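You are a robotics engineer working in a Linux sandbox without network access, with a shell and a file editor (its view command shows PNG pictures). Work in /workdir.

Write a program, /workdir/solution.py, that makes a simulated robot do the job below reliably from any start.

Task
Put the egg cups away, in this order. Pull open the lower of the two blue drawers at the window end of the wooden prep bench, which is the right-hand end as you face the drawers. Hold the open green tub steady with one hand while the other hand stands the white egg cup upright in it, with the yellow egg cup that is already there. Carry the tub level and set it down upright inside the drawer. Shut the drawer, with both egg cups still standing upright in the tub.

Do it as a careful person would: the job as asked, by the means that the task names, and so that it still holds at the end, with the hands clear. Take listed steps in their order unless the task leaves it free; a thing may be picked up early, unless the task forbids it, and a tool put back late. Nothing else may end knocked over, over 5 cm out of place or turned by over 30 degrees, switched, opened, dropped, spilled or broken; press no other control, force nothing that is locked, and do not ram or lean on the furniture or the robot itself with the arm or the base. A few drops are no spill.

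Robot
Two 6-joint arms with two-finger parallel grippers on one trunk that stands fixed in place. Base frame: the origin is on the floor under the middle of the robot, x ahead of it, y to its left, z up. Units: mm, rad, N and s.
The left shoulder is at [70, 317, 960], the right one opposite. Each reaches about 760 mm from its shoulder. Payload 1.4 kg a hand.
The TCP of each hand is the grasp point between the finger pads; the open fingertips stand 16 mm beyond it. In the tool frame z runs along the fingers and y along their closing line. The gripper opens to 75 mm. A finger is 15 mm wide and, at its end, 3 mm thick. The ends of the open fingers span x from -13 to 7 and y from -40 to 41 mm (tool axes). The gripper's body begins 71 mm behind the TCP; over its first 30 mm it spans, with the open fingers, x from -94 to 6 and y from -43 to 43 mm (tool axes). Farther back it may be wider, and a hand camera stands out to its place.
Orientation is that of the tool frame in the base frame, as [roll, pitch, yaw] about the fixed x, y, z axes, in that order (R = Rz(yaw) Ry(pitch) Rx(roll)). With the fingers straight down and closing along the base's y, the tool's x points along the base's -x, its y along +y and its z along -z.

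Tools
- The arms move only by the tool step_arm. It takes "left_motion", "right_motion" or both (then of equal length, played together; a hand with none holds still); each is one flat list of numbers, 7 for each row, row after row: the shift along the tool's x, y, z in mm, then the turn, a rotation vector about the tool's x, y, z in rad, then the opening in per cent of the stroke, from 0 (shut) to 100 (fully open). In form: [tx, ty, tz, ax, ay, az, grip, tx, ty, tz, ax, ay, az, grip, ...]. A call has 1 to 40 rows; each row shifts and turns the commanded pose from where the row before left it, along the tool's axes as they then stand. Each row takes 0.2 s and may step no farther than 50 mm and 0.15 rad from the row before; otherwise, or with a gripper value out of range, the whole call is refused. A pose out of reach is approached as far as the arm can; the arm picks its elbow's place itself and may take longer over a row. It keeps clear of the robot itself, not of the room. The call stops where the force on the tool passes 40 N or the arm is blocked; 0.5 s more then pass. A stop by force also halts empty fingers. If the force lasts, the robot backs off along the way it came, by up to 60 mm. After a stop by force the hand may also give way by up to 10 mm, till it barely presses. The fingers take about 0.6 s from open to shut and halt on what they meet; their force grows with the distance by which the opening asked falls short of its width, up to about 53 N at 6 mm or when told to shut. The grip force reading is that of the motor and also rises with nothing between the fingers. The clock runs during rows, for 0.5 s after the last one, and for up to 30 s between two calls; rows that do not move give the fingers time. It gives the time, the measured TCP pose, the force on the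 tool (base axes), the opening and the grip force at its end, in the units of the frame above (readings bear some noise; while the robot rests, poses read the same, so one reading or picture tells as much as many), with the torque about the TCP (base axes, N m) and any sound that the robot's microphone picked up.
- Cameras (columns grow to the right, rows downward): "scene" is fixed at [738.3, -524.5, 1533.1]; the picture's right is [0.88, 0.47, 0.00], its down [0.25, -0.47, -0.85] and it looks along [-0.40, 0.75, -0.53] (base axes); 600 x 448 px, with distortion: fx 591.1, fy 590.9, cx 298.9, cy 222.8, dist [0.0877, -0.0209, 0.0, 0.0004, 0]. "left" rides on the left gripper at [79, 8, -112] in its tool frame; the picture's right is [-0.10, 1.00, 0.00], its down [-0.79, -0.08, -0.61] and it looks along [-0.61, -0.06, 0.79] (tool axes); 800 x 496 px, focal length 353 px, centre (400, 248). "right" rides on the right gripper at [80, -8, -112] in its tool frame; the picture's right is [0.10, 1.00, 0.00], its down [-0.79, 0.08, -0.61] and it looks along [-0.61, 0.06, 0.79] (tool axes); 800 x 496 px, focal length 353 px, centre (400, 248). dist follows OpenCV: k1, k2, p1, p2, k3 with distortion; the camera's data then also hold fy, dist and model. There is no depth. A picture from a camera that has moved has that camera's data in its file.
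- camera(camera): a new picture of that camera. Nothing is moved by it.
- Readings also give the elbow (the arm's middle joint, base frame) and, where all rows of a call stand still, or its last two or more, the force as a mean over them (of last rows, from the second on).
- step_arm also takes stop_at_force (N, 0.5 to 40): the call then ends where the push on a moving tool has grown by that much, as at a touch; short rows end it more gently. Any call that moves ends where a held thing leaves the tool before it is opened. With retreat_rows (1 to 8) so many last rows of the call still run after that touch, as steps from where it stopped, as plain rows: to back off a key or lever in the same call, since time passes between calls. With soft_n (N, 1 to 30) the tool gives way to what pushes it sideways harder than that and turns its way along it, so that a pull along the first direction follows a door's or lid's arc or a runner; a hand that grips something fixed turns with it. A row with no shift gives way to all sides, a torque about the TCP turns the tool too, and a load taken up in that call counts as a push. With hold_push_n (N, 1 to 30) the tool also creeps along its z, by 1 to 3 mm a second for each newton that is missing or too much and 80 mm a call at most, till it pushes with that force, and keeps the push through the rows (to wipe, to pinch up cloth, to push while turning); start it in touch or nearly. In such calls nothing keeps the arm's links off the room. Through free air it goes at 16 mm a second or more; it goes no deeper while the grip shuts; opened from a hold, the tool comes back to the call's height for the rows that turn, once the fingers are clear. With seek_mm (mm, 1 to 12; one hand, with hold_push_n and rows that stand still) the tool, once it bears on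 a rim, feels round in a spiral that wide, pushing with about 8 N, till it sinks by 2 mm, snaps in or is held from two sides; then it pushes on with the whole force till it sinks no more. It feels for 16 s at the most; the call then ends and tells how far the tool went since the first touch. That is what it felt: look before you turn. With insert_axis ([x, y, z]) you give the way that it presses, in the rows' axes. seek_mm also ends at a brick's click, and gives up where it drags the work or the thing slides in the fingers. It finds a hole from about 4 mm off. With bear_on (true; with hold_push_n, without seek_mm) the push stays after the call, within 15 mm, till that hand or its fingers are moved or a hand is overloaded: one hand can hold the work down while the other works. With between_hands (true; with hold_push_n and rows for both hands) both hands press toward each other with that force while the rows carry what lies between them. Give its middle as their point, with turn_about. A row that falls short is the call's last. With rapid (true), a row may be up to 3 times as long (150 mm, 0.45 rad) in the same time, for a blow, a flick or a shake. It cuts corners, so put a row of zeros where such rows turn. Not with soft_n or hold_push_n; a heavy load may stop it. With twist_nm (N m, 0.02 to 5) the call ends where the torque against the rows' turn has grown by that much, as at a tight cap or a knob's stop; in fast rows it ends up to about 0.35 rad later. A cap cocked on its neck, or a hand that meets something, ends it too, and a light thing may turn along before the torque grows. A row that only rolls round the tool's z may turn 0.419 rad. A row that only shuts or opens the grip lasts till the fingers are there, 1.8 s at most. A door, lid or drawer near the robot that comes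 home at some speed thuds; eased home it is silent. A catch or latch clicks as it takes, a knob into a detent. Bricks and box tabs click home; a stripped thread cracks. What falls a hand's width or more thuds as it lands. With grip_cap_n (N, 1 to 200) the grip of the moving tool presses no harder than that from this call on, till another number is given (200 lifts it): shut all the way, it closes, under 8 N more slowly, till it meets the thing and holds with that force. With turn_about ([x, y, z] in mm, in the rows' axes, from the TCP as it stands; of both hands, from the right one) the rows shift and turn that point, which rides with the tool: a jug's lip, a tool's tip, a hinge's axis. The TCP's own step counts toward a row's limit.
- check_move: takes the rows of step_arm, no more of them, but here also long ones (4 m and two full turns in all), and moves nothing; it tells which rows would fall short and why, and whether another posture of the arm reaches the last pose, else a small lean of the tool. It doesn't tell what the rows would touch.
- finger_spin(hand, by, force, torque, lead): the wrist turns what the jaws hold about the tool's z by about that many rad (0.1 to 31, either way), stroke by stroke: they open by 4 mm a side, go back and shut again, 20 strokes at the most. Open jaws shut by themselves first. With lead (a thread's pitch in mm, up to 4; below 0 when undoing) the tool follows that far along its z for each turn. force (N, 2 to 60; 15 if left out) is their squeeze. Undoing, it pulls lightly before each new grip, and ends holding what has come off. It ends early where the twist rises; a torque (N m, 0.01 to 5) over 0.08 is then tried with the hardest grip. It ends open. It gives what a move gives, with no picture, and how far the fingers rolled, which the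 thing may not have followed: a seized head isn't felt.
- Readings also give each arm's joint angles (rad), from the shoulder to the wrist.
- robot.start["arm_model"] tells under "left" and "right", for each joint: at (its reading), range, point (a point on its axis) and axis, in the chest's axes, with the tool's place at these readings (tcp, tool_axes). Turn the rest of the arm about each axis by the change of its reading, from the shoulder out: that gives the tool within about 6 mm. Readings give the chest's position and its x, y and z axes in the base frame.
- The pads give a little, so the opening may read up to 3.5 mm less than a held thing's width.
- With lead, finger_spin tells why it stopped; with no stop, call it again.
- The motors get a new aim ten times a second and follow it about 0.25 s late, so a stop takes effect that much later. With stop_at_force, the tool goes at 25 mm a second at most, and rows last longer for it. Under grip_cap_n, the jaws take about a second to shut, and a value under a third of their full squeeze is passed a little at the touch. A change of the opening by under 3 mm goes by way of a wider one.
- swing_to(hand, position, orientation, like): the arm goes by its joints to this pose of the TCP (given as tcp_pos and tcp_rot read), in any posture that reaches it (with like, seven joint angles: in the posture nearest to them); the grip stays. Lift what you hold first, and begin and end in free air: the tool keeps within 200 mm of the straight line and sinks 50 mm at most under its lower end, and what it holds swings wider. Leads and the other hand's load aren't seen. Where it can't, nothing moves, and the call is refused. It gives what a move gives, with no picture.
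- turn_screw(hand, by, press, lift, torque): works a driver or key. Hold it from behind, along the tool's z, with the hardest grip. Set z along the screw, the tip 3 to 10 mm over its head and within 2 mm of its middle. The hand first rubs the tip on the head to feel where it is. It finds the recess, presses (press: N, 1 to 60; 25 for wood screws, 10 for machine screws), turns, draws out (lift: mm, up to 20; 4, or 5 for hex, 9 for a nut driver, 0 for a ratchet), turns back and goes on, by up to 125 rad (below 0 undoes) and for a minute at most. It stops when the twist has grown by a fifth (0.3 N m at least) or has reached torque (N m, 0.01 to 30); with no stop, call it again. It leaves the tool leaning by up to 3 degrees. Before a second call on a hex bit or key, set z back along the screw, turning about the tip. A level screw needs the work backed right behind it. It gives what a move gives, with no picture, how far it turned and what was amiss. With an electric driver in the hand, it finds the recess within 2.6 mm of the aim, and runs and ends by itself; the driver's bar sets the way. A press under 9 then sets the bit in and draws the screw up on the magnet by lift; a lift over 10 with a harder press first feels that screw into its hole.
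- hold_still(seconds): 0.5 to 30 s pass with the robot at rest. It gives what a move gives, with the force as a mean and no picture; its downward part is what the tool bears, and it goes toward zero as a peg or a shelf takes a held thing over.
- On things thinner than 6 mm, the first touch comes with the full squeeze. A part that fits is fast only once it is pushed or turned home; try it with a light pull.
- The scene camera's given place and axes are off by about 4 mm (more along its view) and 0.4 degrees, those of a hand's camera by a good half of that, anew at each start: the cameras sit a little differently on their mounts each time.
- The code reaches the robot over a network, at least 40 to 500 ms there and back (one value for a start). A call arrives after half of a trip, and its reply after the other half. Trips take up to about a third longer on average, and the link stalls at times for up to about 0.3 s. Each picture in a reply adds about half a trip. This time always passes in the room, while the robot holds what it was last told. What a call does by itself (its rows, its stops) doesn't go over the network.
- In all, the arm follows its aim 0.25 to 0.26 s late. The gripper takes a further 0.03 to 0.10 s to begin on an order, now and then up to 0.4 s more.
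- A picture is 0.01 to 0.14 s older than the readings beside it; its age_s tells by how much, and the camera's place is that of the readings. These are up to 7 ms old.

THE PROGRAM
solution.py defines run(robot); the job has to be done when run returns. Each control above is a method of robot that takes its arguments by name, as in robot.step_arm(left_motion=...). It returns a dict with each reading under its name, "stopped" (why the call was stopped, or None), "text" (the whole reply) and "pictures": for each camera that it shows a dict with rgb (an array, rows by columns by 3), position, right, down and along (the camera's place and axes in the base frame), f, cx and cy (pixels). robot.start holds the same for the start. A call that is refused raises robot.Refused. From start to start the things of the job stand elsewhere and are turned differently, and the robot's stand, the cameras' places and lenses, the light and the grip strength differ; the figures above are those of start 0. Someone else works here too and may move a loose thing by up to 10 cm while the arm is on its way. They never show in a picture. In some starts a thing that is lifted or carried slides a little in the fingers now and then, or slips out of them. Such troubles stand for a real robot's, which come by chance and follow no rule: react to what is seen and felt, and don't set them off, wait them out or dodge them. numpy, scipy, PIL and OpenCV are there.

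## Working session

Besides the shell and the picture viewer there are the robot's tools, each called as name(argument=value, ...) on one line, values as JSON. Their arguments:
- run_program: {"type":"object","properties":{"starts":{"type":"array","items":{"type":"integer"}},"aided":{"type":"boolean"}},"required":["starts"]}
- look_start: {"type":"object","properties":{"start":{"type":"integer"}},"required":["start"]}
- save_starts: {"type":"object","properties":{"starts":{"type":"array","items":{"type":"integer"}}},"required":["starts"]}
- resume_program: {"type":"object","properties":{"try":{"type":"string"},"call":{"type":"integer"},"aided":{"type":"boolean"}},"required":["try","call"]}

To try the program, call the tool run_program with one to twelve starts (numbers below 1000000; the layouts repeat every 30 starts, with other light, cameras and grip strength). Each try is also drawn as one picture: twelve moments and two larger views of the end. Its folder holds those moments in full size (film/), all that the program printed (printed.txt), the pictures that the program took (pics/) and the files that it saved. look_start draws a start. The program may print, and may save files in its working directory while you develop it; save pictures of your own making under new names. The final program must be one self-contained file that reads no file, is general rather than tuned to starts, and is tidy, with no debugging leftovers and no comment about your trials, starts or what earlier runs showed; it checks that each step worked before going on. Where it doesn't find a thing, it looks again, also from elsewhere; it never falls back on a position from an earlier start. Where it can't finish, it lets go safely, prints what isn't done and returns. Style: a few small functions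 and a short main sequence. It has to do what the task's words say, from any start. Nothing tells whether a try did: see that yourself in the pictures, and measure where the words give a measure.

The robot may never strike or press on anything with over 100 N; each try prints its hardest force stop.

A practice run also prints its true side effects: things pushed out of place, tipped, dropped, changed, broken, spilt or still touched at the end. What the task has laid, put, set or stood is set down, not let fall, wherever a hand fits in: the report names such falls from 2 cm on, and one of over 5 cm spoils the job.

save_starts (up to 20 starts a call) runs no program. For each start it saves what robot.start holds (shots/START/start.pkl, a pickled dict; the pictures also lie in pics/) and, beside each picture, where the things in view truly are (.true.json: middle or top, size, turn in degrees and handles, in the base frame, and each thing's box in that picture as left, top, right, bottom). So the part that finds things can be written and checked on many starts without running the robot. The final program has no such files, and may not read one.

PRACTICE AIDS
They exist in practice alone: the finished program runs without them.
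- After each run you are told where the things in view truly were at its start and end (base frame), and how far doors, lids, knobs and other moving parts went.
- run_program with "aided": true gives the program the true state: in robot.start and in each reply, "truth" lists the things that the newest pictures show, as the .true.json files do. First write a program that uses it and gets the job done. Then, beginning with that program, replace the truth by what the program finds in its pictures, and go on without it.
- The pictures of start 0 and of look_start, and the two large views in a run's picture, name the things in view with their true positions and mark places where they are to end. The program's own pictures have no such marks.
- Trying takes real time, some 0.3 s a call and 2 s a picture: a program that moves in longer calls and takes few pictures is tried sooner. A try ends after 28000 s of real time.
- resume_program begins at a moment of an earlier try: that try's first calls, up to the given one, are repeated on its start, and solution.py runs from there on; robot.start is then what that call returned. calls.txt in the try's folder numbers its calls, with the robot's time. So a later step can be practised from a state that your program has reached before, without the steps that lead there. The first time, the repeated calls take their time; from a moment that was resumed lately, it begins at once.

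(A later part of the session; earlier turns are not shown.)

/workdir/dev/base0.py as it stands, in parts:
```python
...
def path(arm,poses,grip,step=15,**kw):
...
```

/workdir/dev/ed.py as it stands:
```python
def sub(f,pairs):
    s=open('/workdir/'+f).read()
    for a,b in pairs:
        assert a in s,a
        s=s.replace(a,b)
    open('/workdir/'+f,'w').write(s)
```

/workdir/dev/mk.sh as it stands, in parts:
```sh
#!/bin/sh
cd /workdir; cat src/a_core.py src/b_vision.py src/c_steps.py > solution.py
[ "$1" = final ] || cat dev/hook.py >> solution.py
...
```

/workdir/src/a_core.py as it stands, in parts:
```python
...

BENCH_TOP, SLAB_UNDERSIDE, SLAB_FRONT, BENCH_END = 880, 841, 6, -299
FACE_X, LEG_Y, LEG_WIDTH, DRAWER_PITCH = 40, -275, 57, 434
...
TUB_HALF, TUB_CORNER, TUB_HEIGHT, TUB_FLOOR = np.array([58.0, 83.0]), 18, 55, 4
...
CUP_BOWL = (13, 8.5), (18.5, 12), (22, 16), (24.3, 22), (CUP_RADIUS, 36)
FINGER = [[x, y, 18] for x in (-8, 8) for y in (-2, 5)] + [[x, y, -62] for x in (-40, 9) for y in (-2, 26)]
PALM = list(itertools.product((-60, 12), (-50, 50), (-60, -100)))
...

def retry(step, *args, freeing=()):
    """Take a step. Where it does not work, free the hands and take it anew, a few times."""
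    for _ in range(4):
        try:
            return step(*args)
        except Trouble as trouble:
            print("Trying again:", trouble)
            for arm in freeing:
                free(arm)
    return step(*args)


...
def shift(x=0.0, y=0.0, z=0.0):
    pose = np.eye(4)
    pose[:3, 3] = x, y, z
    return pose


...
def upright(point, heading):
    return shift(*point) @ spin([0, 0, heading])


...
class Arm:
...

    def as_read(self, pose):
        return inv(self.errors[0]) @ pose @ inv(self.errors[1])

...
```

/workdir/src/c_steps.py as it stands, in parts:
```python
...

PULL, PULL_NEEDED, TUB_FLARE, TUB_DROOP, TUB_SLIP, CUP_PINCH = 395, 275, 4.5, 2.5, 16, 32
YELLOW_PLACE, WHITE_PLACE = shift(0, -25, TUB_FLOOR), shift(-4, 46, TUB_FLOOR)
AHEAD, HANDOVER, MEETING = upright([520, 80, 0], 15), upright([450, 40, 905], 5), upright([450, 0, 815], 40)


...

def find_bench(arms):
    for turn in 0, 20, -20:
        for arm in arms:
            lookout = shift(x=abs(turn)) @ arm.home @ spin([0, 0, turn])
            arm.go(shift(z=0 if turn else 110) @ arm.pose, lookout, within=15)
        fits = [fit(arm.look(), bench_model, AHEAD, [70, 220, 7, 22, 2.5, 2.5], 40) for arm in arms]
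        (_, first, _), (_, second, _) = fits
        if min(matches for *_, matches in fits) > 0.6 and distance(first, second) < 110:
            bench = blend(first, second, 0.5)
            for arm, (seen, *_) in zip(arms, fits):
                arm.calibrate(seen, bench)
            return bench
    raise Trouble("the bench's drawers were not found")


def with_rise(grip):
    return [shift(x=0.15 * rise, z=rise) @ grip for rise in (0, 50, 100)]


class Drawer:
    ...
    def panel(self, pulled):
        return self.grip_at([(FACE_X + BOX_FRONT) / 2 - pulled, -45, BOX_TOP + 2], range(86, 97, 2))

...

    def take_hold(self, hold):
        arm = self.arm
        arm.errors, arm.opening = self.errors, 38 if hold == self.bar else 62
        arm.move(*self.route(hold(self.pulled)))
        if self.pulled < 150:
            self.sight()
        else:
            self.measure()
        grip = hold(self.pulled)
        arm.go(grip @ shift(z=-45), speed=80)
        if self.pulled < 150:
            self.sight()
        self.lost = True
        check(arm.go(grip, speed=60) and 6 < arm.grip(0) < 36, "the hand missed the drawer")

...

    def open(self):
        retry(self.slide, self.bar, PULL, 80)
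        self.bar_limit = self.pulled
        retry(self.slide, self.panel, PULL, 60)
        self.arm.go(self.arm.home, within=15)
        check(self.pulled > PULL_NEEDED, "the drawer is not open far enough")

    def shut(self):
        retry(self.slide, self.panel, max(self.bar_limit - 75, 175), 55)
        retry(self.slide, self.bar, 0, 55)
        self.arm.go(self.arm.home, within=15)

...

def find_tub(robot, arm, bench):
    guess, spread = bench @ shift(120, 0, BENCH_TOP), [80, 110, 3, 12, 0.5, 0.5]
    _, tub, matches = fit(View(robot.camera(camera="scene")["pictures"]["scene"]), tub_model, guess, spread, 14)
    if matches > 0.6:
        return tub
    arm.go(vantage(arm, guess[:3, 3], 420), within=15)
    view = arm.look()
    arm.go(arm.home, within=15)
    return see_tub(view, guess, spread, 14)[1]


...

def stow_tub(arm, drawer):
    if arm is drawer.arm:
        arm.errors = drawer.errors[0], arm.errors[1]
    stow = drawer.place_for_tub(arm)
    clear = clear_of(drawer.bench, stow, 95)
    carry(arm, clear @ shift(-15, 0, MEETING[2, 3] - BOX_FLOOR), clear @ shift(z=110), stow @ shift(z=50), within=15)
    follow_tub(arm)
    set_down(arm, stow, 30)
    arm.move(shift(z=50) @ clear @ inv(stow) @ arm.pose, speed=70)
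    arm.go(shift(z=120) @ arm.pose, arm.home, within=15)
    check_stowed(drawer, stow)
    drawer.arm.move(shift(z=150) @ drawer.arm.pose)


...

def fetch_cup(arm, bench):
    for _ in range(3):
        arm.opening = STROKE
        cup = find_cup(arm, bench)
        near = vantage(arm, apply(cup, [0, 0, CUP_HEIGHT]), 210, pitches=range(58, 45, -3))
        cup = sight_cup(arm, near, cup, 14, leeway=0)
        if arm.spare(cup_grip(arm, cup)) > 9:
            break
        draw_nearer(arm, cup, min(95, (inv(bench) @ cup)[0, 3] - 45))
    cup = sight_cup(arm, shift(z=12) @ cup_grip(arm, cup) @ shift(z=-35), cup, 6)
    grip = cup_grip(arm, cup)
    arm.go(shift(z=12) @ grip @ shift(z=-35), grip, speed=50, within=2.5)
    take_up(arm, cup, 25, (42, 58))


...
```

```bash
cd /workdir && python - <<'E'
import sys; sys.path[:0]=['dev']
from ed import sub
sub('src/a_core.py',[
("BENCH_TOP, SLAB_UNDERSIDE,","# The shapes of the bench, its drawers, the tub and an egg cup, each in its own frame.\nBENCH_TOP, SLAB_UNDERSIDE,"),
("FINGER = [[x, y, 18]","\n# The shapes of a hand, in the tool's frame, and of the plinth that carries the arms.\nFINGER = [[x, y, 18]"),
('''def retry(step, *args, freeing=()):''','''def retry(step, *args, freeing=()):'''),
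('''    def as_read(self, pose):
''','''    def as_read(self, pose):
'''),
])
sub('src/c_steps.py',[
('''PULL, PULL_NEEDED, TUB_FLARE, TUB_DROOP, TUB_SLIP, CUP_PINCH = 395, 275, 4.5, 2.5, 16, 32
YELLOW_PLACE, WHITE_PLACE = shift(0, -25, TUB_FLOOR), shift(-4, 46, TUB_FLOOR)
AHEAD, HANDOVER, MEETING = upright([520, 80, 0], 15), upright([450, 40, 905], 5), upright([450, 0, 815], 40)
''','''PULL, PULL_NEEDED = 395, 275  # how far the drawer is pulled if the arm reaches, and at the least
TUB_FLARE, TUB_DROOP, TUB_SLIP = 4.5, 2.5, 16  # its walls' lean, its lean in a hand, the slide that needs a new grip
CUP_PINCH = 32  # the height at which a cup is gripped
YELLOW_PLACE, WHITE_PLACE = shift(0, -25, TUB_FLOOR), shift(-4, 46, TUB_FLOOR)
AHEAD = upright([520, 80, 0], 15)  # the middle of the region that is searched for the bench
HANDOVER, MEETING = upright([450, 40, 905], 5), upright([450, 0, 815], 40)  # where both hands reach the held tub
'''),
('''def find_bench(arms):
''','''def find_bench(arms):
    """Find the bench's front with both hands' cameras, and bring the arms' poses into agreement by it."""
'''),
('''def with_rise(grip):
''','''def with_rise(grip):
    """A grip, and the poses by which the hand rises clear of it."""
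'''),
('''    def take_hold(self, hold):
''','''    def take_hold(self, hold):
        """Look at the drawer, and grip it by its bar or over its front panel."""
'''),
('''    def open(self):
''','''    def open(self):
        """Pull by the handle till that is too near the robot for the arm, then by the panel."""
'''),
('''    def shut(self):
''','''    def shut(self):
        """Push by the panel till the handle is in reach, then ease the drawer home by that."""
'''),
('''def find_tub(robot, arm, bench):
''','''def find_tub(robot, arm, bench):
    """Look for the tub over the drawer: with the fixed camera, else with the arm's."""
'''),
('''def stow_tub(arm, drawer):
''','''def stow_tub(arm, drawer):
    """Carry the tub level to the open drawer, set it down there, and see that the cups stand."""
'''),
('''def fetch_cup(arm, bench):
''','''def fetch_cup(arm, bench):
    """Find the white cup, slide it nearer if it is out of reach, and grip it."""
'''),
])
E
sh dev/mk.sh final; awk 'length>120{print FILENAME":"FNR": "length}' solution.py; wc -l solution.py; sed -n '/^def pinch_tub/,$p' solution.py
```

```text
913 solution.py
def pinch_tub(arm, tub, stow, held=False):
    """Look at the tub from near by, and pinch the end wall on the arm's side."""
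    arm.opening = 30
    arm.go(vantage(arm, apply(tub, [-25, 55 * arm.side, 40]), 250, heading_of(tub)), within=10)
    seen, level = see_tub(arm.look(), tub, [40, 40, 8, 8, 3, 3], 16)
    tub = tub if held else level
    arm.calibrate(seen, tub)
    pitch = arm.choose(range(50, 35, -2), lambda p: [wall_grip(arm, pose, p) for pose in (shift(z=35) @ tub, *stow)])
    grip = wall_grip(arm, tub, pitch)
    arm.go(shift(z=44) @ grip @ shift(z=-25))
    arm.calibrate(see_tub(arm.look(), tub, [7, 7, 6, 2.5, 2, 2], 9)[0], tub)
    arm.go(shift(z=8) @ grip @ shift(z=-25), grip, speed=50, within=3)
    take_up(arm, tub, 200, (1, 6))


def follow_tub(arm):
    """See how far the tub has slid down in the fingers, and allow for that. Infinite where it hangs askew."""
    held = arm.pose @ arm.load
    seen, _, matches = fit(arm.look(), tub_model, held, [9, 6, 16, 1.5, 1, 1], 14, arm.pose[:3, 3])
    slid = (held - seen)[2, 3] if matches > 0.65 else np.inf
    if 6 < slid < np.inf:
        arm.load = inv(arm.pose) @ shift(*(seen - held)[:3, 3]) @ held
    return slid


def level_tub(holder, other):
    """See with the other hand's camera how the tub has swung in the holder's fingers, and turn it level."""
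    tub = holder.pose @ holder.load
    other.go(vantage(other, apply(tub, [0, 30 * other.side, 25]), 260), within=10)
    view, guesses = other.look(), [tub @ shift(z=-15) @ spin([0, swing, 0]) for swing in (0, -20, 20)]
    fits = [fit(view, tub_model, guess, [22, 22, 14, 4, 4, 4], 18, tub[:3, 3]) for guess in guesses]
    seen, _, matches = ranked(fits)[0]
    check(matches > 0.6, "the tub is not seen in the hand")
    holder.load = spin([0, spin_between(tub, seen)[1], 0]) @ holder.load
    other.go(other.home, within=15)
    carry(holder, tub, speed=50)
    follow_tub(holder)


def hand_over(giver, taker, place, stow):
    """The taker pinches the tub's free end at the place, and the giver lets go."""
    if follow_tub(giver) > TUB_SLIP:
        level_tub(giver, taker)
    carry(giver, place)
    pinch_tub(taker, giver.pose @ giver.load @ spin([TUB_DROOP * giver.side, 0, 0]), [stow], held=True)
    giver.grip(30)
    giver.load, taker.rest = None, taker.choose([giver.rest, stow], lambda tub: [tub @ inv(taker.load)], spare=0)
    giver.move(shift(z=8) @ giver.pose @ shift(z=-30), shift(z=55) @ giver.pose @ shift(z=-70), speed=70)
    giver.go(giver.home, within=15)


def fetch_tub(robot, left, right, bench, stow):
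    """Bring the tub, firmly in the right hand, to where both hands reach it."""
    handover, meeting = clear_of(bench, HANDOVER, 120), clear_of(bench, MEETING, 120)
    tub = find_tub(robot, left, bench)
    arm = max((right, left), key=lambda arm: min(0, arm.spare(wall_grip(arm, tub, 36))))
    pinch_tub(arm, tub, [stow] if arm is right else [])
    lifted = shift(z=25) @ arm.rest
    carry(arm, lifted)
    check(follow_tub(arm) < 9, "the tub has slid in the fingers")
    if arm is left:
        carry(left, lifted @ shift(x=-150), handover)
        hand_over(left, right, handover, stow)
        lifted = handover
    carry(right, lifted @ shift(x=-60), shift(z=(handover - meeting)[2, 3]) @ meeting, meeting)
    for _ in range(3):
        if follow_tub(right) < TUB_SLIP:
            return
        hand_over(right, left, handover, stow)
        hand_over(left, right, handover, stow)
        carry(right, meeting)
    raise Trouble("the tub keeps sliding in the fingers")


def look_into(arm, tub, pose):
    """Look into the tub from the pose. Gives the view, and the tub as seen and as it stands."""
    arm.opening = STROKE
    arm.go(pose, within=10)
    view = arm.look()
    return view, *see_tub(view, tub, [18, 18, 12, 4, 3, 3], 14)


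def cups_in(view, tub, model, least, places=(YELLOW_PLACE, WHITE_PLACE), turns=(0,)):
    """The cups of the model's kind that are seen near the places in the tub, the plainest first."""
    guesses = [tub @ place @ spin([0, 0, turn]) for place in places for turn in turns]
    fits = ranked(fit(view, model, guess, [17, 13, 1, 20, 0.01, 0.01], 7) for guess in guesses)
    return [cup for cup, _, matches in fits if matches > least]


def apart(cup, others):
    return all(distance(cup, other) > 1.5 * CUP_RADIUS for other in others)


def raise_cup(arm, tub, cup):
    """Put a fingertip into the mouth of a cup that lies so in the tub, and sweep its rim back till it stands."""
    tips = apply(cup, [[15, 0, 36], [-34, 0, 36]])
    start, end = (tub @ tool(tip, 0, 62 - tip[0] / 4, 90 * arm.side) @ shift(z=-16) for tip in tips)
    arm.grip(2)
    arm.go(shift(z=40) @ start, speed=60)
    arm.go(start, speed=40, within=3)
    arm.go(end, speed=25, within=3)
    arm.move(shift(z=50) @ arm.pose, speed=50)


def check_cups(arm, tub, vantages):
    """See from the next vantage that two cups stand upright in the tub. Raise one that has fallen over."""
    view, seen, tub = look_into(arm, tub, next(vantages))
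    standing = cups_in(view, seen, cup_in_tub_model, 0.75)
    if len(standing) == 2 and apart(standing[0], standing[1:]):
        return
    fallen = cups_in(view, seen, fallen_cup_model, 0.7, turns=range(0, 360, 45))
    fallen = [cup for cup in fallen if apart(cup, standing)]
    check(fallen, "two upright egg cups are not seen in the tub")
    arm.calibrate(seen, tub)
    raise_cup(arm, tub, inv(seen) @ fallen[0])
    raise Trouble("an egg cup had fallen over in the tub")


def check_stowed(drawer, tub):
    """Look down into the drawer, with the arm that works it."""
    arm, middle = drawer.arm, apply(tub, [0, 0, 40])
    arm.errors = drawer.errors
    vantages = [vantage(arm, middle, away, heading_of(tub), (76, 72, 68), 90 * arm.side) for away in (260, 290, 240)]
    arm.move(shift(z=150) @ vantages[0])
    retry(check_cups, arm, tub, itertools.cycle(vantages))


def stow_tub(arm, drawer):
    """Carry the tub level to the open drawer, set it down there, and see that the cups stand."""
    if arm is drawer.arm:
        arm.errors = drawer.errors[0], arm.errors[1]
    stow = drawer.place_for_tub(arm)
    clear = clear_of(drawer.bench, stow, 95)
    carry(arm, clear @ shift(-15, 0, MEETING[2, 3] - BOX_FLOOR), clear @ shift(z=110), stow @ shift(z=50), within=15)
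    follow_tub(arm)
    set_down(arm, stow, 30)
    arm.move(shift(z=50) @ clear @ inv(stow) @ arm.pose, speed=70)
    arm.go(shift(z=120) @ arm.pose, arm.home, within=15)
    check_stowed(drawer, stow)
    drawer.arm.move(shift(z=150) @ drawer.arm.pose)


# ---------------------------------------------------------------- the white cup

def find_cup(arm, bench):
    """Look over the bench till the white cup is plain to see; else take what is most like it."""
    cup, best = None, 0.6
    for place in (75, 250), (220, 190), (70, 90), (70, 420), (110, -100):
        arm.go(vantage(arm, apply(bench, [*place, BENCH_TOP + CUP_HEIGHT]), 350, pitches=range(58, 45, -3)), within=15)
        view = arm.look()
        for spot in itertools.islice(cup_spots(view, bench), 4):
            _, level, likeness = see_cup(view, spot, 12)
            if likeness > 0.9:
                return level
            if likeness > best:
                cup, best = level, likeness
    check(cup is not None, "the white egg cup was not found")
    return cup


def cup_grip(arm, cup):
    """A grip across the cup's bowl, flatter for a far cup."""
    point = apply(cup, [0, 0, CUP_PINCH])
    return arm.choose([tool(point, bearing(arm.hand, point), pitch) for pitch in range(50, 35, -1)], spare=10)


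def sight_cup(arm, pose, cup, spread, leeway=16):
    """Look at the cup from the pose, and correct the arm's poses by it. Its x then points away from the arm.

    Within the leeway of where the cup is expected, a weaker likeness will do."""
    arm.go(pose, within=8)
    seen, level, likeness = see_cup(arm.look(), cup, spread)
    check(likeness > (0.5 if distance(seen, cup) < leeway else 0.7), "the white egg cup is not where it was")
    arm.calibrate(seen, level)
    return upright(level[:3, 3], bearing(arm.hand, level[:3, 3]))


def draw_nearer(arm, cup, by):
    """Lay the back of a finger right across the mouth of a far cup, and slide the cup towards the arm."""
    lays = (25, 15), (24, 12), (24, 10), (21, 10), (18, 10)
    rests = [tool([ahead, -2, CUP_HEIGHT + 7], -10, pitch, 90) for ahead, pitch in lays]
    arm.grip(6)
    cup = sight_cup(arm, cup @ shift(-52, 0, 30) @ rests[0], cup, 12)
    rest = arm.choose(rests, lambda rest: [cup @ rest], spare=3)
    check(arm.spare(cup @ rest) > -3, "the white egg cup is out of reach")
    arm.move(cup @ shift(-6, 0, 22) @ rest, cup @ shift(z=14) @ rest, speed=50)
    touch_down(arm, [0, 0, -6], 8)
    arm.drive([shift(*-by * cup[:3, 0]) @ arm.command], 35)
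    arm.move(shift(z=70) @ arm.pose, speed=50)


def fetch_cup(arm, bench):
    """Find the white cup, slide it nearer if it is out of reach, and grip it."""
    for _ in range(3):
        arm.opening = STROKE
        cup = find_cup(arm, bench)
        near = vantage(arm, apply(cup, [0, 0, CUP_HEIGHT]), 210, pitches=range(58, 45, -3))
        cup = sight_cup(arm, near, cup, 14, leeway=0)
        if arm.spare(cup_grip(arm, cup)) > 9:
            break
        draw_nearer(arm, cup, min(95, (inv(bench) @ cup)[0, 3] - 45))
    cup = sight_cup(arm, shift(z=12) @ cup_grip(arm, cup) @ shift(z=-35), cup, 6)
    grip = cup_grip(arm, cup)
    arm.go(shift(z=12) @ grip @ shift(z=-35), grip, speed=50, within=2.5)
    take_up(arm, cup, 25, (42, 58))


def stand_cup(left, right, bench):
    """The left hand stands the white cup in the tub, which the right holds still."""
    tub, left.opening = right.pose @ right.load, STROKE
    left.go(vantage(left, apply(tub, [0, 30, 40]), 230), within=10)
    left.calibrate(see_tub(left.look(), tub, [22, 22, 14, 4, 3, 3], 18)[0], tub)
    errors = left.errors
    fetch_cup(left, bench)
    left.errors = errors
    place = tub @ WHITE_PLACE @ spin([0, 0, bearing("left", tub[:3, 3]) - heading_of(tub)])
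    carry(left, left.pose @ left.load @ shift(-12, 0, 28), shift(z=95) @ place, shift(z=70) @ place, within=12)
    left.calibrate(see_tub(left.look(), tub, [12, 12, 10, 3, 2.5, 2.5], 12)[0], tub)
    set_down(left, place, 12)
    looks = (look_into(left, tub, vantage(left, apply(tub, [0, 0, 40]), away)) for away in (260, 330))
    stands = any(cups_in(view, seen, cup_in_tub_model, 0.65, [WHITE_PLACE]) for view, seen, _ in looks)
    check(stands, "the white egg cup is not seen upright in the tub")
    left.go(left.home, within=15)


# ---------------------------------------------------------------- the job

def run(robot):
    arms = left, right = Arm(robot, "left"), Arm(robot, "right")
    undone = ["opening the drawer", "standing the egg cup in the tub", "stowing the tub", "shutting the drawer"]
    try:
        bench = find_bench(arms)
        drawer = Drawer(arms, bench)
        drawer.open()
        undone.pop(0)
        retry(fetch_tub, robot, left, right, bench, drawer.place_for_tub(right), freeing=(right, left))
        retry(stand_cup, left, right, bench, freeing=[left])
        undone.pop(0)
        stow_tub(right, drawer)
        undone.pop(0)
        drawer.shut()
    except (Trouble, robot.Refused) as trouble:
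        print(f"Stopped: {trouble}. Not done: {', '.join(undone)}.")
        for arm in arms:
            with contextlib.suppress(Trouble, robot.Refused):
                free(arm)
```

```bash
cd /workdir && wc -l solution.py && ls runs | tail -5 && md5sum solution.py && python -c "import ast;ast.parse(open('solution.py').read())" && sed -n 1,200p solution.py
```

```text
913 solution.py
040_start199
040_start229
040_start321
040_start351
040_start381
a9f51847171a639bee1df4c8d12a3bf3  solution.py
"""Put the egg cups away: open the drawer, fill the tub, stow the tub, shut the drawer.

Units are mm and degrees, poses are 4 x 4 matrices. The bench's frame lies on the floor under the
handle of the shut drawer, the tub's and a cup's under their middles; x points away from the robot.
"""
import contextlib
import itertools

import cv2
import numpy as np
from numpy.linalg import inv, norm
from scipy.spatial import ConvexHull
from scipy.spatial.transform import Rotation

# The shapes of the bench, its drawers, the tub and an egg cup, each in its own frame.
BENCH_TOP, SLAB_UNDERSIDE, SLAB_FRONT, BENCH_END = 880, 841, 6, -299
FACE_X, LEG_Y, LEG_WIDTH, DRAWER_PITCH = 40, -275, 57, 434
LOWER_BAR, UPPER_BAR, BAR_HALF, BAR_RADIUS = 638, 772, 84, 6
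PANEL_BACK, PANEL_BOTTOM, PANEL_TOP, PANEL_HALF = 58, 571, 703, 215
BOX_FRONT, BOX_FLOOR, BOX_TOP = 70, 598, 680
TUB_HALF, TUB_CORNER, TUB_HEIGHT, TUB_FLOOR = np.array([58.0, 83.0]), 18, 55, 4
CUP_RADIUS, CUP_MOUTH, CUP_FOOT, CUP_HEIGHT = 26.3, 22.5, 11.8, 37
CUP_BOWL = (13, 8.5), (18.5, 12), (22, 16), (24.3, 22), (CUP_RADIUS, 36)

# The shapes of a hand, in the tool's frame, and of the plinth that carries the arms.
FINGER = [[x, y, 18] for x in (-8, 8) for y in (-2, 5)] + [[x, y, -62] for x in (-40, 9) for y in (-2, 26)]
PALM = list(itertools.product((-60, 12), (-50, 50), (-60, -100)))
CAMERA = [79, 0, -112]
PLINTH = np.array([[-100, -430, 790], [150, 430, 852]])
SIDE = {"left": 1, "right": -1}
STROKE = 75.0


class Trouble(Exception):
    """A step of the job has not worked."""


def check(condition, trouble):
    if not condition:
        raise Trouble(trouble)


def retry(step, *args, freeing=()):
    """Take a step. Where it does not work, free the hands and take it anew, a few times."""
    for _ in range(4):
        try:
            return step(*args)
        except Trouble as trouble:
            print("Trying again:", trouble)
            for arm in freeing:
                free(arm)
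    return step(*args)


# ---------------------------------------------------------------- poses

def shift(x=0.0, y=0.0, z=0.0):
    pose = np.eye(4)
    pose[:3, 3] = x, y, z
    return pose


def spin(vector):
    pose = np.eye(4)
    pose[:3, :3] = Rotation.from_rotvec(vector, degrees=True).as_matrix()
    return pose


def spin_between(start, end):
    """The rotation vector from one pose to another, in the axes of the first."""
    return Rotation.from_matrix(start[:3, :3].T @ end[:3, :3]).as_rotvec(degrees=True)


def apply(pose, points):
    return np.asarray(points, float) @ pose[:3, :3].T + pose[:3, 3]


def distance(start, end):
    return norm((end - start)[:3, 3])


def upright(point, heading):
    return shift(*point) @ spin([0, 0, heading])


def heading_of(pose):
    return np.degrees(np.arctan2(pose[1, 0], pose[0, 0]))


def tool(point, heading, pitch, roll=0.0):
    """A hand at the point, whose fingers point along the heading and slope down by the pitch."""
    return upright(point, heading) @ spin([0, pitch + 90, 0]) @ spin([0, 0, roll])


def blend(start, end, part):
    pose = start @ spin(part * spin_between(start, end))
    pose[:3, 3] += part * (end - start)[:3, 3]
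    return pose


# ---------------------------------------------------------------- arms

def shoulder(hand):
    return np.array([60.0, 300.0 * SIDE[hand], 960.0])


def bearing(hand, point):
    x, y = (np.asarray(point) - shoulder(hand))[:2]
    return np.degrees(np.arctan2(y, x))


def slack(hand, pose):
    """About how many mm the arm has to spare at the pose: in reach, in its joints, to the plinth."""
    wrist = apply(pose, [-44, 0, -166.3])
    plane = spin([0, 0, bearing(hand, wrist)])[:3, :3]
    across, _, along = (plane.T @ pose[:3, :3]).T
    slope = np.arctan2(along[0], along[2]) % (2 * np.pi)
    knuckle = wrist - 74 * plane @ [np.sin(slope), 0, np.cos(slope)]
    out, _, up = plane.T @ (knuckle - shoulder(hand)) - [20, 0, 0]
    span = np.hypot(out, up)
    bend = np.arccos(np.clip((span ** 2 - 264 ** 2 - 252 ** 2) / (2 * 264 * 252), -1, 1))
    lift = np.arctan2(out, up) - np.arctan2(252 * np.sin(bend), 264 + 252 * np.cos(bend))
    roll = np.arccos(np.clip(across @ [np.cos(slope), 0, -np.sin(slope)], -1, 1))
    spare = min(2.0 - lift, 2.75 - bend, 1.5 - abs(slope - lift - bend - 0.24),
                1.3 - abs(np.arcsin(np.clip(along[1], -1, 1))), 2.0 - roll)
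    hull = np.vstack([apply(pose, [CAMERA] + [[-44, 0, -z] for z in (90, 130, 166)]), (wrist + knuckle) / 2, knuckle])
    gaps = norm(hull - np.clip(hull, *PLINTH), axis=1) - [36, 68, 68, 68, 64, 54]
    return min(516 - span, 200 * spare, gaps.min())


class Arm:
    """One arm. Its poses are the readings, corrected by what its camera has shown of known things."""

    def __init__(self, robot, hand):
        self.robot, self.hand, self.side = robot, hand, SIDE[hand]
        self.home = tool([290, 320 * self.side, 1040], 7 - 8 * self.side, 70)
        self.errors, self.opening = (np.eye(4), np.eye(4)), STROKE
        self.load, self.rest = None, None  # a held thing's pose in the hand, and where it can be set down
        self.take(robot.start)
        self.command = self.reading

    def take(self, reply):
        self.reading = shift(*reply[self.hand + "_tcp_pos"])
        self.reading[:3, :3] = Rotation.from_euler("xyz", reply[self.hand + "_tcp_rot"]).as_matrix()
        self.width = reply[self.hand + "_gripper_width"]

    @property
    def pose(self):
        return self.errors[0] @ self.reading @ self.errors[1]

    def as_read(self, pose):
        return inv(self.errors[0]) @ pose @ inv(self.errors[1])

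    def calibrate(self, seen, true):
        """Correct the arm's poses, given a thing's pose as its camera saw it and as it truly is."""
        pose = true @ inv(seen) @ self.pose
        self.errors = shift(*(pose - self.reading)[:3, 3]), spin(spin_between(self.reading, pose))

    def spare(self, *poses):
        return min(slack(self.hand, self.as_read(pose)) for pose in poses)

    def choose(self, options, poses_for=lambda pose: [pose], spare=18):
        """The first option whose poses are well in reach, or else the one that comes nearest to it."""
        return max(options, key=lambda option: min(spare, self.spare(*poses_for(option))))

    def look(self):
        return View(self.robot.camera(camera=self.hand)["pictures"][self.hand], self)

    def drive(self, knots, speed, rest=1, **options):
        """Lead the command through the knots, starting and ending gently. Tells what ended the move."""
        knots = [self.command, *knots]
        lengths = [max(distance(a, b), 4.5 * norm(spin_between(a, b)), 1e-6) for a, b in zip(knots, knots[1:])]
        marks = np.cumsum([0] + lengths)
        count = int(np.ceil(marks[-1] / (0.2 * speed)))
        steps = np.array([1 / 3, 2 / 3] + [1] * (count - 1) + [2 / 3, 1 / 3] if count > 1 else [1])
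        places = np.interp(np.cumsum(steps) / steps.sum() * marks[-1], marks, range(len(knots)))
        path = [blend(knots[int(p)], knots[min(int(p) + 1, len(lengths))], p % 1) for p in places] + [knots[-1]] * rest
        for first in range(0, len(path), 40):
            rows = []
            for pose in path[first:first + 40]:
                rows += [*(inv(self.command) @ pose)[:3, 3], *np.radians(spin_between(self.command, pose)),
                         100 * self.opening / STROKE]
                self.command = pose
            reply = self.robot.step_arm(**{self.hand + "_motion": [float(x) for x in rows]}, **options)
            self.take(reply)
            if reply["stopped"] or "short" in reply["text"]:
                self.command = self.reading
                return "blocked" if reply["stopped"] else "short"
        return "done"

    def move(self, *goals, speed=150, **options):
        """Move through the goals, leading by as much as the soft joints give at the start."""
        sag, droop = shift(*(self.command - self.reading)[:3, 3]), spin(spin_between(self.reading, self.command))
        return self.drive([sag @ self.as_read(goal) @ droop for goal in goals], speed, **options)

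    def go(self, *goals, speed=150, within=4.0):
        """Move freely through the goals, then make up for what is missed of the last. Tells whether it is there."""
        miss = np.inf
        for _ in range(4):
            if self.move(*goals, speed=speed) == "blocked":
```

run_program(starts=[1020,1021,1022,1023,1024,1025,1026,1027,1028,1029], aided=false)

```text
start 1020: the program ran to its end; ended at 294 s after 130 calls; force stops 0; side effects: none; picture: runs/041_start1020/film.png
truly, at the start (base frame, mm): fourth lower bench drawer from the left middle [646.0, 503.0, 619.0], slid to 0.0 (shut 0.0, open 405.0); egg cup middle [516.0, 639.0, 898.0], turned 95.0 degrees; laundry pod tub middle [530.0, 417.0, 907.0], turned 135.0 degrees; pod tub top [530.0, 417.0, 884.0], turned 135.0 degrees; third upper bench drawer from the left middle [339.0, 810.0, 754.0], slid to 0.0 (shut 0.0, open 405.0); egg cup middle [559.0, 410.0, 902.0], turned 135.0 degrees; third lower bench drawer from the left middle [339.0, 810.0, 619.0], slid to -0.0 (shut 0.0, open 405.0); egg middle [522.0, 758.0, 913.0], turned -39.0 degrees; egg middle [571.0, 708.0, 913.0], turned -37.0 degrees
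truly, at the end (base frame, mm): fourth lower bench drawer from the left middle [646.0, 503.0, 619.0], slid to -0.0 (shut 0.0, open 405.0)
truly, parts that move: fourth lower bench drawer from the left slides from 0 (shut) to 405 (open) mm: 0 at the start, 0 to 374.7 on the way, -0 at the end; third upper bench drawer from the left slides from 0 (shut) to 405 (open) mm: 0 at the start, 0 to 0 on the way, 0 at the end; third lower bench drawer from the left slides from 0 (shut) to 405 (open) mm: -0 at the start, -0 to -0 on the way, -0 at the end; fourth upper bench drawer from the left slides from 0 (shut) to 405 (open) mm: 0 at the start, 0 to 0 on the way, 0 at the end
Trying again: the white egg cup is not where it was

start 1021: the program ran to its end; ended at 250 s after 118 calls; force stops 0; side effects: none; picture: runs/041_start1021/film.png
truly, at the start (base frame, mm): fourth lower bench drawer from the left middle [712.0, -151.0, 619.0], slid to 0.0 (shut 0.0, open 405.0); egg cup middle [534.0, 141.0, 898.0], turned -120.0 degrees; laundry pod tub middle [570.0, -130.0, 907.0], turned 90.0 degrees; egg cup middle [585.0, -155.0, 902.0], turned 90.0 degrees; third upper bench drawer from the left middle [713.0, 283.0, 754.0], slid to 0.0 (shut 0.0, open 405.0); fourth upper bench drawer from the left middle [713.0, -151.0, 754.0], slid to 0.0 (shut 0.0, open 405.0); third lower bench drawer from the left middle [712.0, 283.0, 619.0], slid to -0.0 (shut 0.0, open 405.0); orange half middle [842.0, 258.0, 911.0], turned 90.0 degrees; egg middle [805.0, 117.0, 913.0], turned -84.0 degrees; orange half middle [842.0, 355.0, 911.0], turned 90.0 degrees
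truly, at the end (base frame, mm): fourth lower bench drawer from the left middle [712.0, -151.0, 619.0], slid to -0.0 (shut 0.0, open 405.0); egg cup middle [722.0, -125.0, 620.0], turned 171.0 degrees; laundry pod tub middle [726.0, -171.0, 625.0], turned 89.0 degrees
truly, parts that move: fourth lower bench drawer from the left slides from 0 (shut) to 405 (open) mm: 0 at the start, 0 to 293 on the way, -0 at the end; third upper bench drawer from the left slides from 0 (shut) to 405 (open) mm: 0 at the start, 0 to 0 on the way, 0 at the end; fourth upper bench drawer from the left slides from 0 (shut) to 405 (open) mm: 0 at the start, 0 to 0 on the way, 0 at the end; third lower bench drawer from the left slides from 0 (shut) to 405 (open) mm: -0 at the start, -0 to -0 on the way, -0 at the end

start 1022: the program ran to its end; ended at 265 s after 112 calls; force stops 0; side effects: none; picture: runs/041_start1022/film.png
truly, at the start (base frame, mm): fourth lower bench drawer from the left middle [762.0, -101.0, 619.0], slid to 0.0 (shut 0.0, open 405.0); egg cup middle [638.0, 166.0, 898.0], turned -106.0 degrees; laundry pod tub middle [620.0, -80.0, 907.0], turned 90.0 degrees; pod tub top [620.0, -80.0, 884.0], turned 90.0 degrees; egg cup middle [635.0, -105.0, 902.0], turned 90.0 degrees; third upper bench drawer from the left middle [763.0, 333.0, 754.0], slid to 0.0 (shut 0.0, open 405.0); fourth upper bench drawer from the left middle [763.0, -101.0, 754.0], slid to 0.0 (shut 0.0, open 405.0)
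truly, at the end (base frame, mm): fourth lower bench drawer from the left middle [762.0, -101.0, 619.0], slid to 0.4 (shut 0.0, open 405.0); egg cup middle [815.0, -81.0, 620.0], turned -172.0 degrees; laundry pod tub middle [815.0, -127.0, 625.0], turned 90.0 degrees
truly, parts that move: fourth lower bench drawer from the left slides from 0 (shut) to 405 (open) mm: 0 at the start, 0 to 355.3 on the way, 0.4 at the end; third upper bench drawer from the left slides from 0 (shut) to 405 (open) mm: 0 at the start, 0 to 0 on the way, 0 at the end; fourth upper bench drawer from the left slides from 0 (shut) to 405 (open) mm: 0 at the start, 0 to 0 on the way, 0 at the end

start 1023: the program ran to its end; ended at 242 s after 114 calls; force stops 0; side effects: none; picture: runs/041_start1023/film.png
truly, at the start (base frame, mm): fourth lower bench drawer from the left middle [762.0, -101.0, 619.0], slid to 0.0 (shut 0.0, open 405.0); egg cup middle [673.0, 224.0, 898.0], turned 132.0 degrees; laundry pod tub middle [620.0, -80.0, 907.0], turned 90.0 degrees; pod tub top [620.0, -80.0, 884.0], turned 90.0 degrees; egg cup middle [635.0, -105.0, 902.0], turned 90.0 degrees; third upper bench drawer from the left middle [763.0, 333.0, 754.0], slid to 0.0 (shut 0.0, open 405.0); fourth upper bench drawer from the left middle [763.0, -101.0, 754.0], slid to 0.0 (shut 0.0, open 405.0)
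truly, at the end (base frame, mm): fourth lower bench drawer from the left middle [762.0, -101.0, 619.0], slid to 0.4 (shut 0.0, open 405.0); egg cup middle [820.0, -71.0, 620.0], turned 67.0 degrees; laundry pod tub middle [820.0, -122.0, 625.0], turned 90.0 degrees
truly, parts that move: fourth lower bench drawer from the left slides from 0 (shut) to 405 (open) mm: 0 at the start, 0 to 350.1 on the way, 0.4 at the end; third upper bench drawer from the left slides from 0 (shut) to 405 (open) mm: 0 at the start, 0 to 0 on the way, 0 at the end; fourth upper bench drawer from the left slides from 0 (shut) to 405 (open) mm: 0 at the start, 0 to 0 on the way, 0 at the end

start 1024: the program ran to its end; ended at 237 s after 106 calls; force stops 0; side effects: none; picture: runs/041_start1024/film.png
truly, at the start (base frame, mm): fourth lower bench drawer from the left middle [762.0, -51.0, 619.0], slid to 0.0 (shut 0.0, open 405.0); egg cup middle [579.0, 291.0, 898.0], turned -85.0 degrees; laundry pod tub middle [620.0, -30.0, 907.0], turned 90.0 degrees; pod tub top [620.0, -30.0, 884.0], turned 90.0 degrees; egg cup middle [635.0, -55.0, 902.0], turned 90.0 degrees; third upper bench drawer from the left middle [763.0, 383.0, 754.0], slid to 0.0 (shut 0.0, open 405.0)
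truly, at the end (base frame, mm): fourth lower bench drawer from the left middle [762.0, -51.0, 619.0], slid to 0.4 (shut 0.0, open 405.0); egg cup middle [811.0, -18.0, 620.0], turned -158.0 degrees; laundry pod tub middle [811.0, -65.0, 625.0], turned 89.0 degrees
truly, parts that move: fourth lower bench drawer from the left slides from 0 (shut) to 405 (open) mm: 0 at the start, 0 to 342.5 on the way, 0.4 at the end; third upper bench drawer from the left slides from 0 (shut) to 405 (open) mm: 0 at the start, 0 to 0 on the way, 0 at the end; fourth upper bench drawer from the left slides from 0 (shut) to 405 (open) mm: 0 at the start, 0 to 0 on the way, 0 at the end

start 1025: the program ran to its end; ended at 310 s after 117 calls; force stops 0; side effects: egg cup tipped; picture: runs/041_start1025/film.png
truly, at the start (base frame, mm): fourth lower bench drawer from the left middle [610.0, 467.0, 619.0], slid to 0.0 (shut 0.0, open 405.0); egg cup middle [447.0, 564.0, 898.0], turned 121.0 degrees; laundry pod tub middle [495.0, 382.0, 907.0], turned 135.0 degrees; pod tub top [495.0, 382.0, 884.0], turned 135.0 degrees; third upper bench drawer from the left middle [304.0, 775.0, 754.0], slid to 0.0 (shut 0.0, open 405.0); egg middle [486.0, 723.0, 913.0], turned -39.0 degrees; third lower bench drawer from the left middle [303.0, 774.0, 619.0], slid to -0.0 (shut 0.0, open 405.0); orange half middle [413.0, 849.0, 911.0], turned 135.0 degrees; egg middle [536.0, 673.0, 913.0], turned -37.0 degrees; egg cup middle [523.0, 375.0, 902.0], turned 135.0 degrees; orange half middle [344.0, 917.0, 911.0], turned 135.0 degrees; egg middle [525.0, 761.0, 913.0], turned -30.0 degrees; egg tray middle [552.0, 735.0, 888.0], turned 135.0 degrees; small board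 middle [403.0, 912.0, 887.0], turned 135.0 degrees; juice glass middle [247.0, 984.0, 928.0], turned 135.0 degrees
truly, at the end (base frame, mm): fourth lower bench drawer from the left middle [610.0, 467.0, 619.0], slid to -0.0 (shut 0.0, open 405.0); water measure middle [604.0, 612.0, 918.0], turned 135.0 degrees; egg middle [536.0, 673.0, 913.0], turned -37.0 degrees; fourth upper bench drawer from the left middle [611.0, 468.0, 754.0], slid to 0.0 (shut 0.0, open 405.0)
truly, parts that move: fourth lower bench drawer from the left slides from 0 (shut) to 405 (open) mm: 0 at the start, 0 to 367.7 on the way, -0 at the end; third upper bench drawer from the left slides from 0 (shut) to 405 (open) mm: 0 at the start, 0 to 0 on the way, 0 at the end; third lower bench drawer from the left slides from 0 (shut) to 405 (open) mm: -0 at the start, -0 to -0 on the way, -0 at the end; fourth upper bench drawer from the left slides from 0 (shut) to 405 (open) mm: 0 at the start, 0 to 0 on the way, 0 at the end

start 1026: the program ran to its end; ended at 250 s after 106 calls; force stops 0; side effects: none; picture: runs/041_start1026/film.png
truly, at the start (base frame, mm): fourth lower bench drawer from the left middle [762.0, -101.0, 619.0], slid to 0.0 (shut 0.0, open 405.0); egg cup middle [681.0, 197.0, 898.0], turned 164.0 degrees; laundry pod tub middle [620.0, -80.0, 907.0], turned 90.0 degrees; pod tub top [620.0, -80.0, 884.0], turned 90.0 degrees; egg cup middle [635.0, -105.0, 902.0], turned 90.0 degrees; third upper bench drawer from the left middle [763.0, 333.0, 754.0], slid to 0.0 (shut 0.0, open 405.0); fourth upper bench drawer from the left middle [763.0, -101.0, 754.0], slid to 0.0 (shut 0.0, open 405.0)
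truly, at the end (base frame, mm): fourth lower bench drawer from the left middle [762.0, -101.0, 619.0], slid to 0.1 (shut 0.0, open 405.0); egg cup middle [809.0, -82.0, 620.0], turned 97.0 degrees; laundry pod tub middle [806.0, -123.0, 625.0], turned 88.0 degrees
truly, parts that move: fourth lower bench drawer from the left slides from 0 (shut) to 405 (open) mm: 0 at the start, 0 to 337 on the way, 0.1 at the end; third upper bench drawer from the left slides from 0 (shut) to 405 (open) mm: 0 at the start, 0 to 0 on the way, 0 at the end; fourth upper bench drawer from the left slides from 0 (shut) to 405 (open) mm: 0 at the start, 0 to 0 on the way, 0 at the end

start 1027: the program ran to its end; ended at 272 s after 110 calls; force stops 0; side effects: none; picture: runs/041_start1027/film.png
truly, at the start (base frame, mm): fourth lower bench drawer from the left middle [812.0, -101.0, 619.0], slid to 0.0 (shut 0.0, open 405.0); egg cup middle [635.0, 224.0, 898.0], turned 126.0 degrees; laundry pod tub middle [670.0, -80.0, 907.0], turned 90.0 degrees; pod tub top [670.0, -80.0, 884.0], turned 90.0 degrees; egg cup middle [685.0, -105.0, 902.0], turned 90.0 degrees; third upper bench drawer from the left middle [813.0, 333.0, 754.0], slid to 0.0 (shut 0.0, open 405.0)
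truly, at the end (base frame, mm): fourth lower bench drawer from the left middle [812.0, -101.0, 619.0], slid to -0.0 (shut 0.0, open 405.0); egg cup middle [868.0, -73.0, 620.0], turned 58.0 degrees; laundry pod tub middle [869.0, -120.0, 625.0], turned 89.0 degrees
truly, parts that move: fourth lower bench drawer from the left slides from 0 (shut) to 405 (open) mm: 0 at the start, 0 to 361.3 on the way, -0 at the end; third upper bench drawer from the left slides from 0 (shut) to 405 (open) mm: 0 at the start, 0 to 0 on the way, 0 at the end; fourth upper bench drawer from the left slides from 0 (shut) to 405 (open) mm: 0 at the start, 0 to 0 on the way, 0 at the end

start 1028: the program ran to its end; ended at 255 s after 110 calls; force stops 0; side effects: none; picture: runs/041_start1028/film.png
truly, at the start (base frame, mm): fourth lower bench drawer from the left middle [812.0, -51.0, 619.0], slid to 0.0 (shut 0.0, open 405.0); egg cup middle [687.0, 271.0, 898.0], turned -125.0 degrees; laundry pod tub middle [670.0, -30.0, 907.0], turned 90.0 degrees; pod tub top [670.0, -30.0, 884.0], turned 90.0 degrees; egg cup middle [685.0, -55.0, 902.0], turned 90.0 degrees; third upper bench drawer from the left middle [813.0, 383.0, 754.0], slid to 0.0 (shut 0.0, open 405.0)
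truly, at the end (base frame, mm): fourth lower bench drawer from the left middle [812.0, -51.0, 619.0], slid to 0.5 (shut 0.0, open 405.0); egg cup middle [861.0, -22.0, 620.0], turned 163.0 degrees; laundry pod tub middle [863.0, -66.0, 625.0], turned 89.0 degrees
truly, parts that move: fourth lower bench drawer from the left slides from 0 (shut) to 405 (open) mm: 0 at the start, 0 to 360.1 on the way, 0.5 at the end; third upper bench drawer from the left slides from 0 (shut) to 405 (open) mm: 0 at the start, 0 to 0 on the way, 0 at the end; fourth upper bench drawer from the left slides from 0 (shut) to 405 (open) mm: 0 at the start, 0 to 0 on the way, 0 at the end

start 1029: the program ran to its end; ended at 238 s after 111 calls; force stops 0; side effects: none; picture: runs/041_start1029/film.png
truly, at the start (base frame, mm): fourth lower bench drawer from the left middle [712.0, -101.0, 619.0], slid to 0.0 (shut 0.0, open 405.0); egg cup middle [601.0, 160.0, 898.0], turned -116.0 degrees; laundry pod tub middle [570.0, -80.0, 907.0], turned 90.0 degrees; pod tub top [570.0, -80.0, 884.0], turned 90.0 degrees; egg cup middle [585.0, -105.0, 902.0], turned 90.0 degrees; third upper bench drawer from the left middle [713.0, 333.0, 754.0], slid to 0.0 (shut 0.0, open 405.0); fourth upper bench drawer from the left middle [713.0, -101.0, 754.0], slid to 0.0 (shut 0.0, open 405.0); third lower bench drawer from the left middle [712.0, 333.0, 619.0], slid to -0.0 (shut 0.0, open 405.0); egg middle [805.0, 167.0, 913.0], turned -84.0 degrees
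truly, at the end (base frame, mm): fourth lower bench drawer from the left middle [712.0, -101.0, 619.0], slid to 0.2 (shut 0.0, open 405.0); egg cup middle [731.0, -73.0, 620.0], turned 175.0 degrees; laundry pod tub middle [737.0, -115.0, 625.0], turned 88.0 degrees
truly, parts that move: fourth lower bench drawer from the left slides from 0 (shut) to 405 (open) mm: 0 at the start, 0 to 300.6 on the way, 0.2 at the end; third upper bench drawer from the left slides from 0 (shut) to 405 (open) mm: 0 at the start, 0 to 0 on the way, 0 at the end; fourth upper bench drawer from the left slides from 0 (shut) to 405 (open) mm: 0 at the start, 0 to 0 on the way, 0 at the end; third lower bench drawer from the left slides from 0 (shut) to 405 (open) mm: -0 at the start, -0 to -0 on the way, -0 at the end
```

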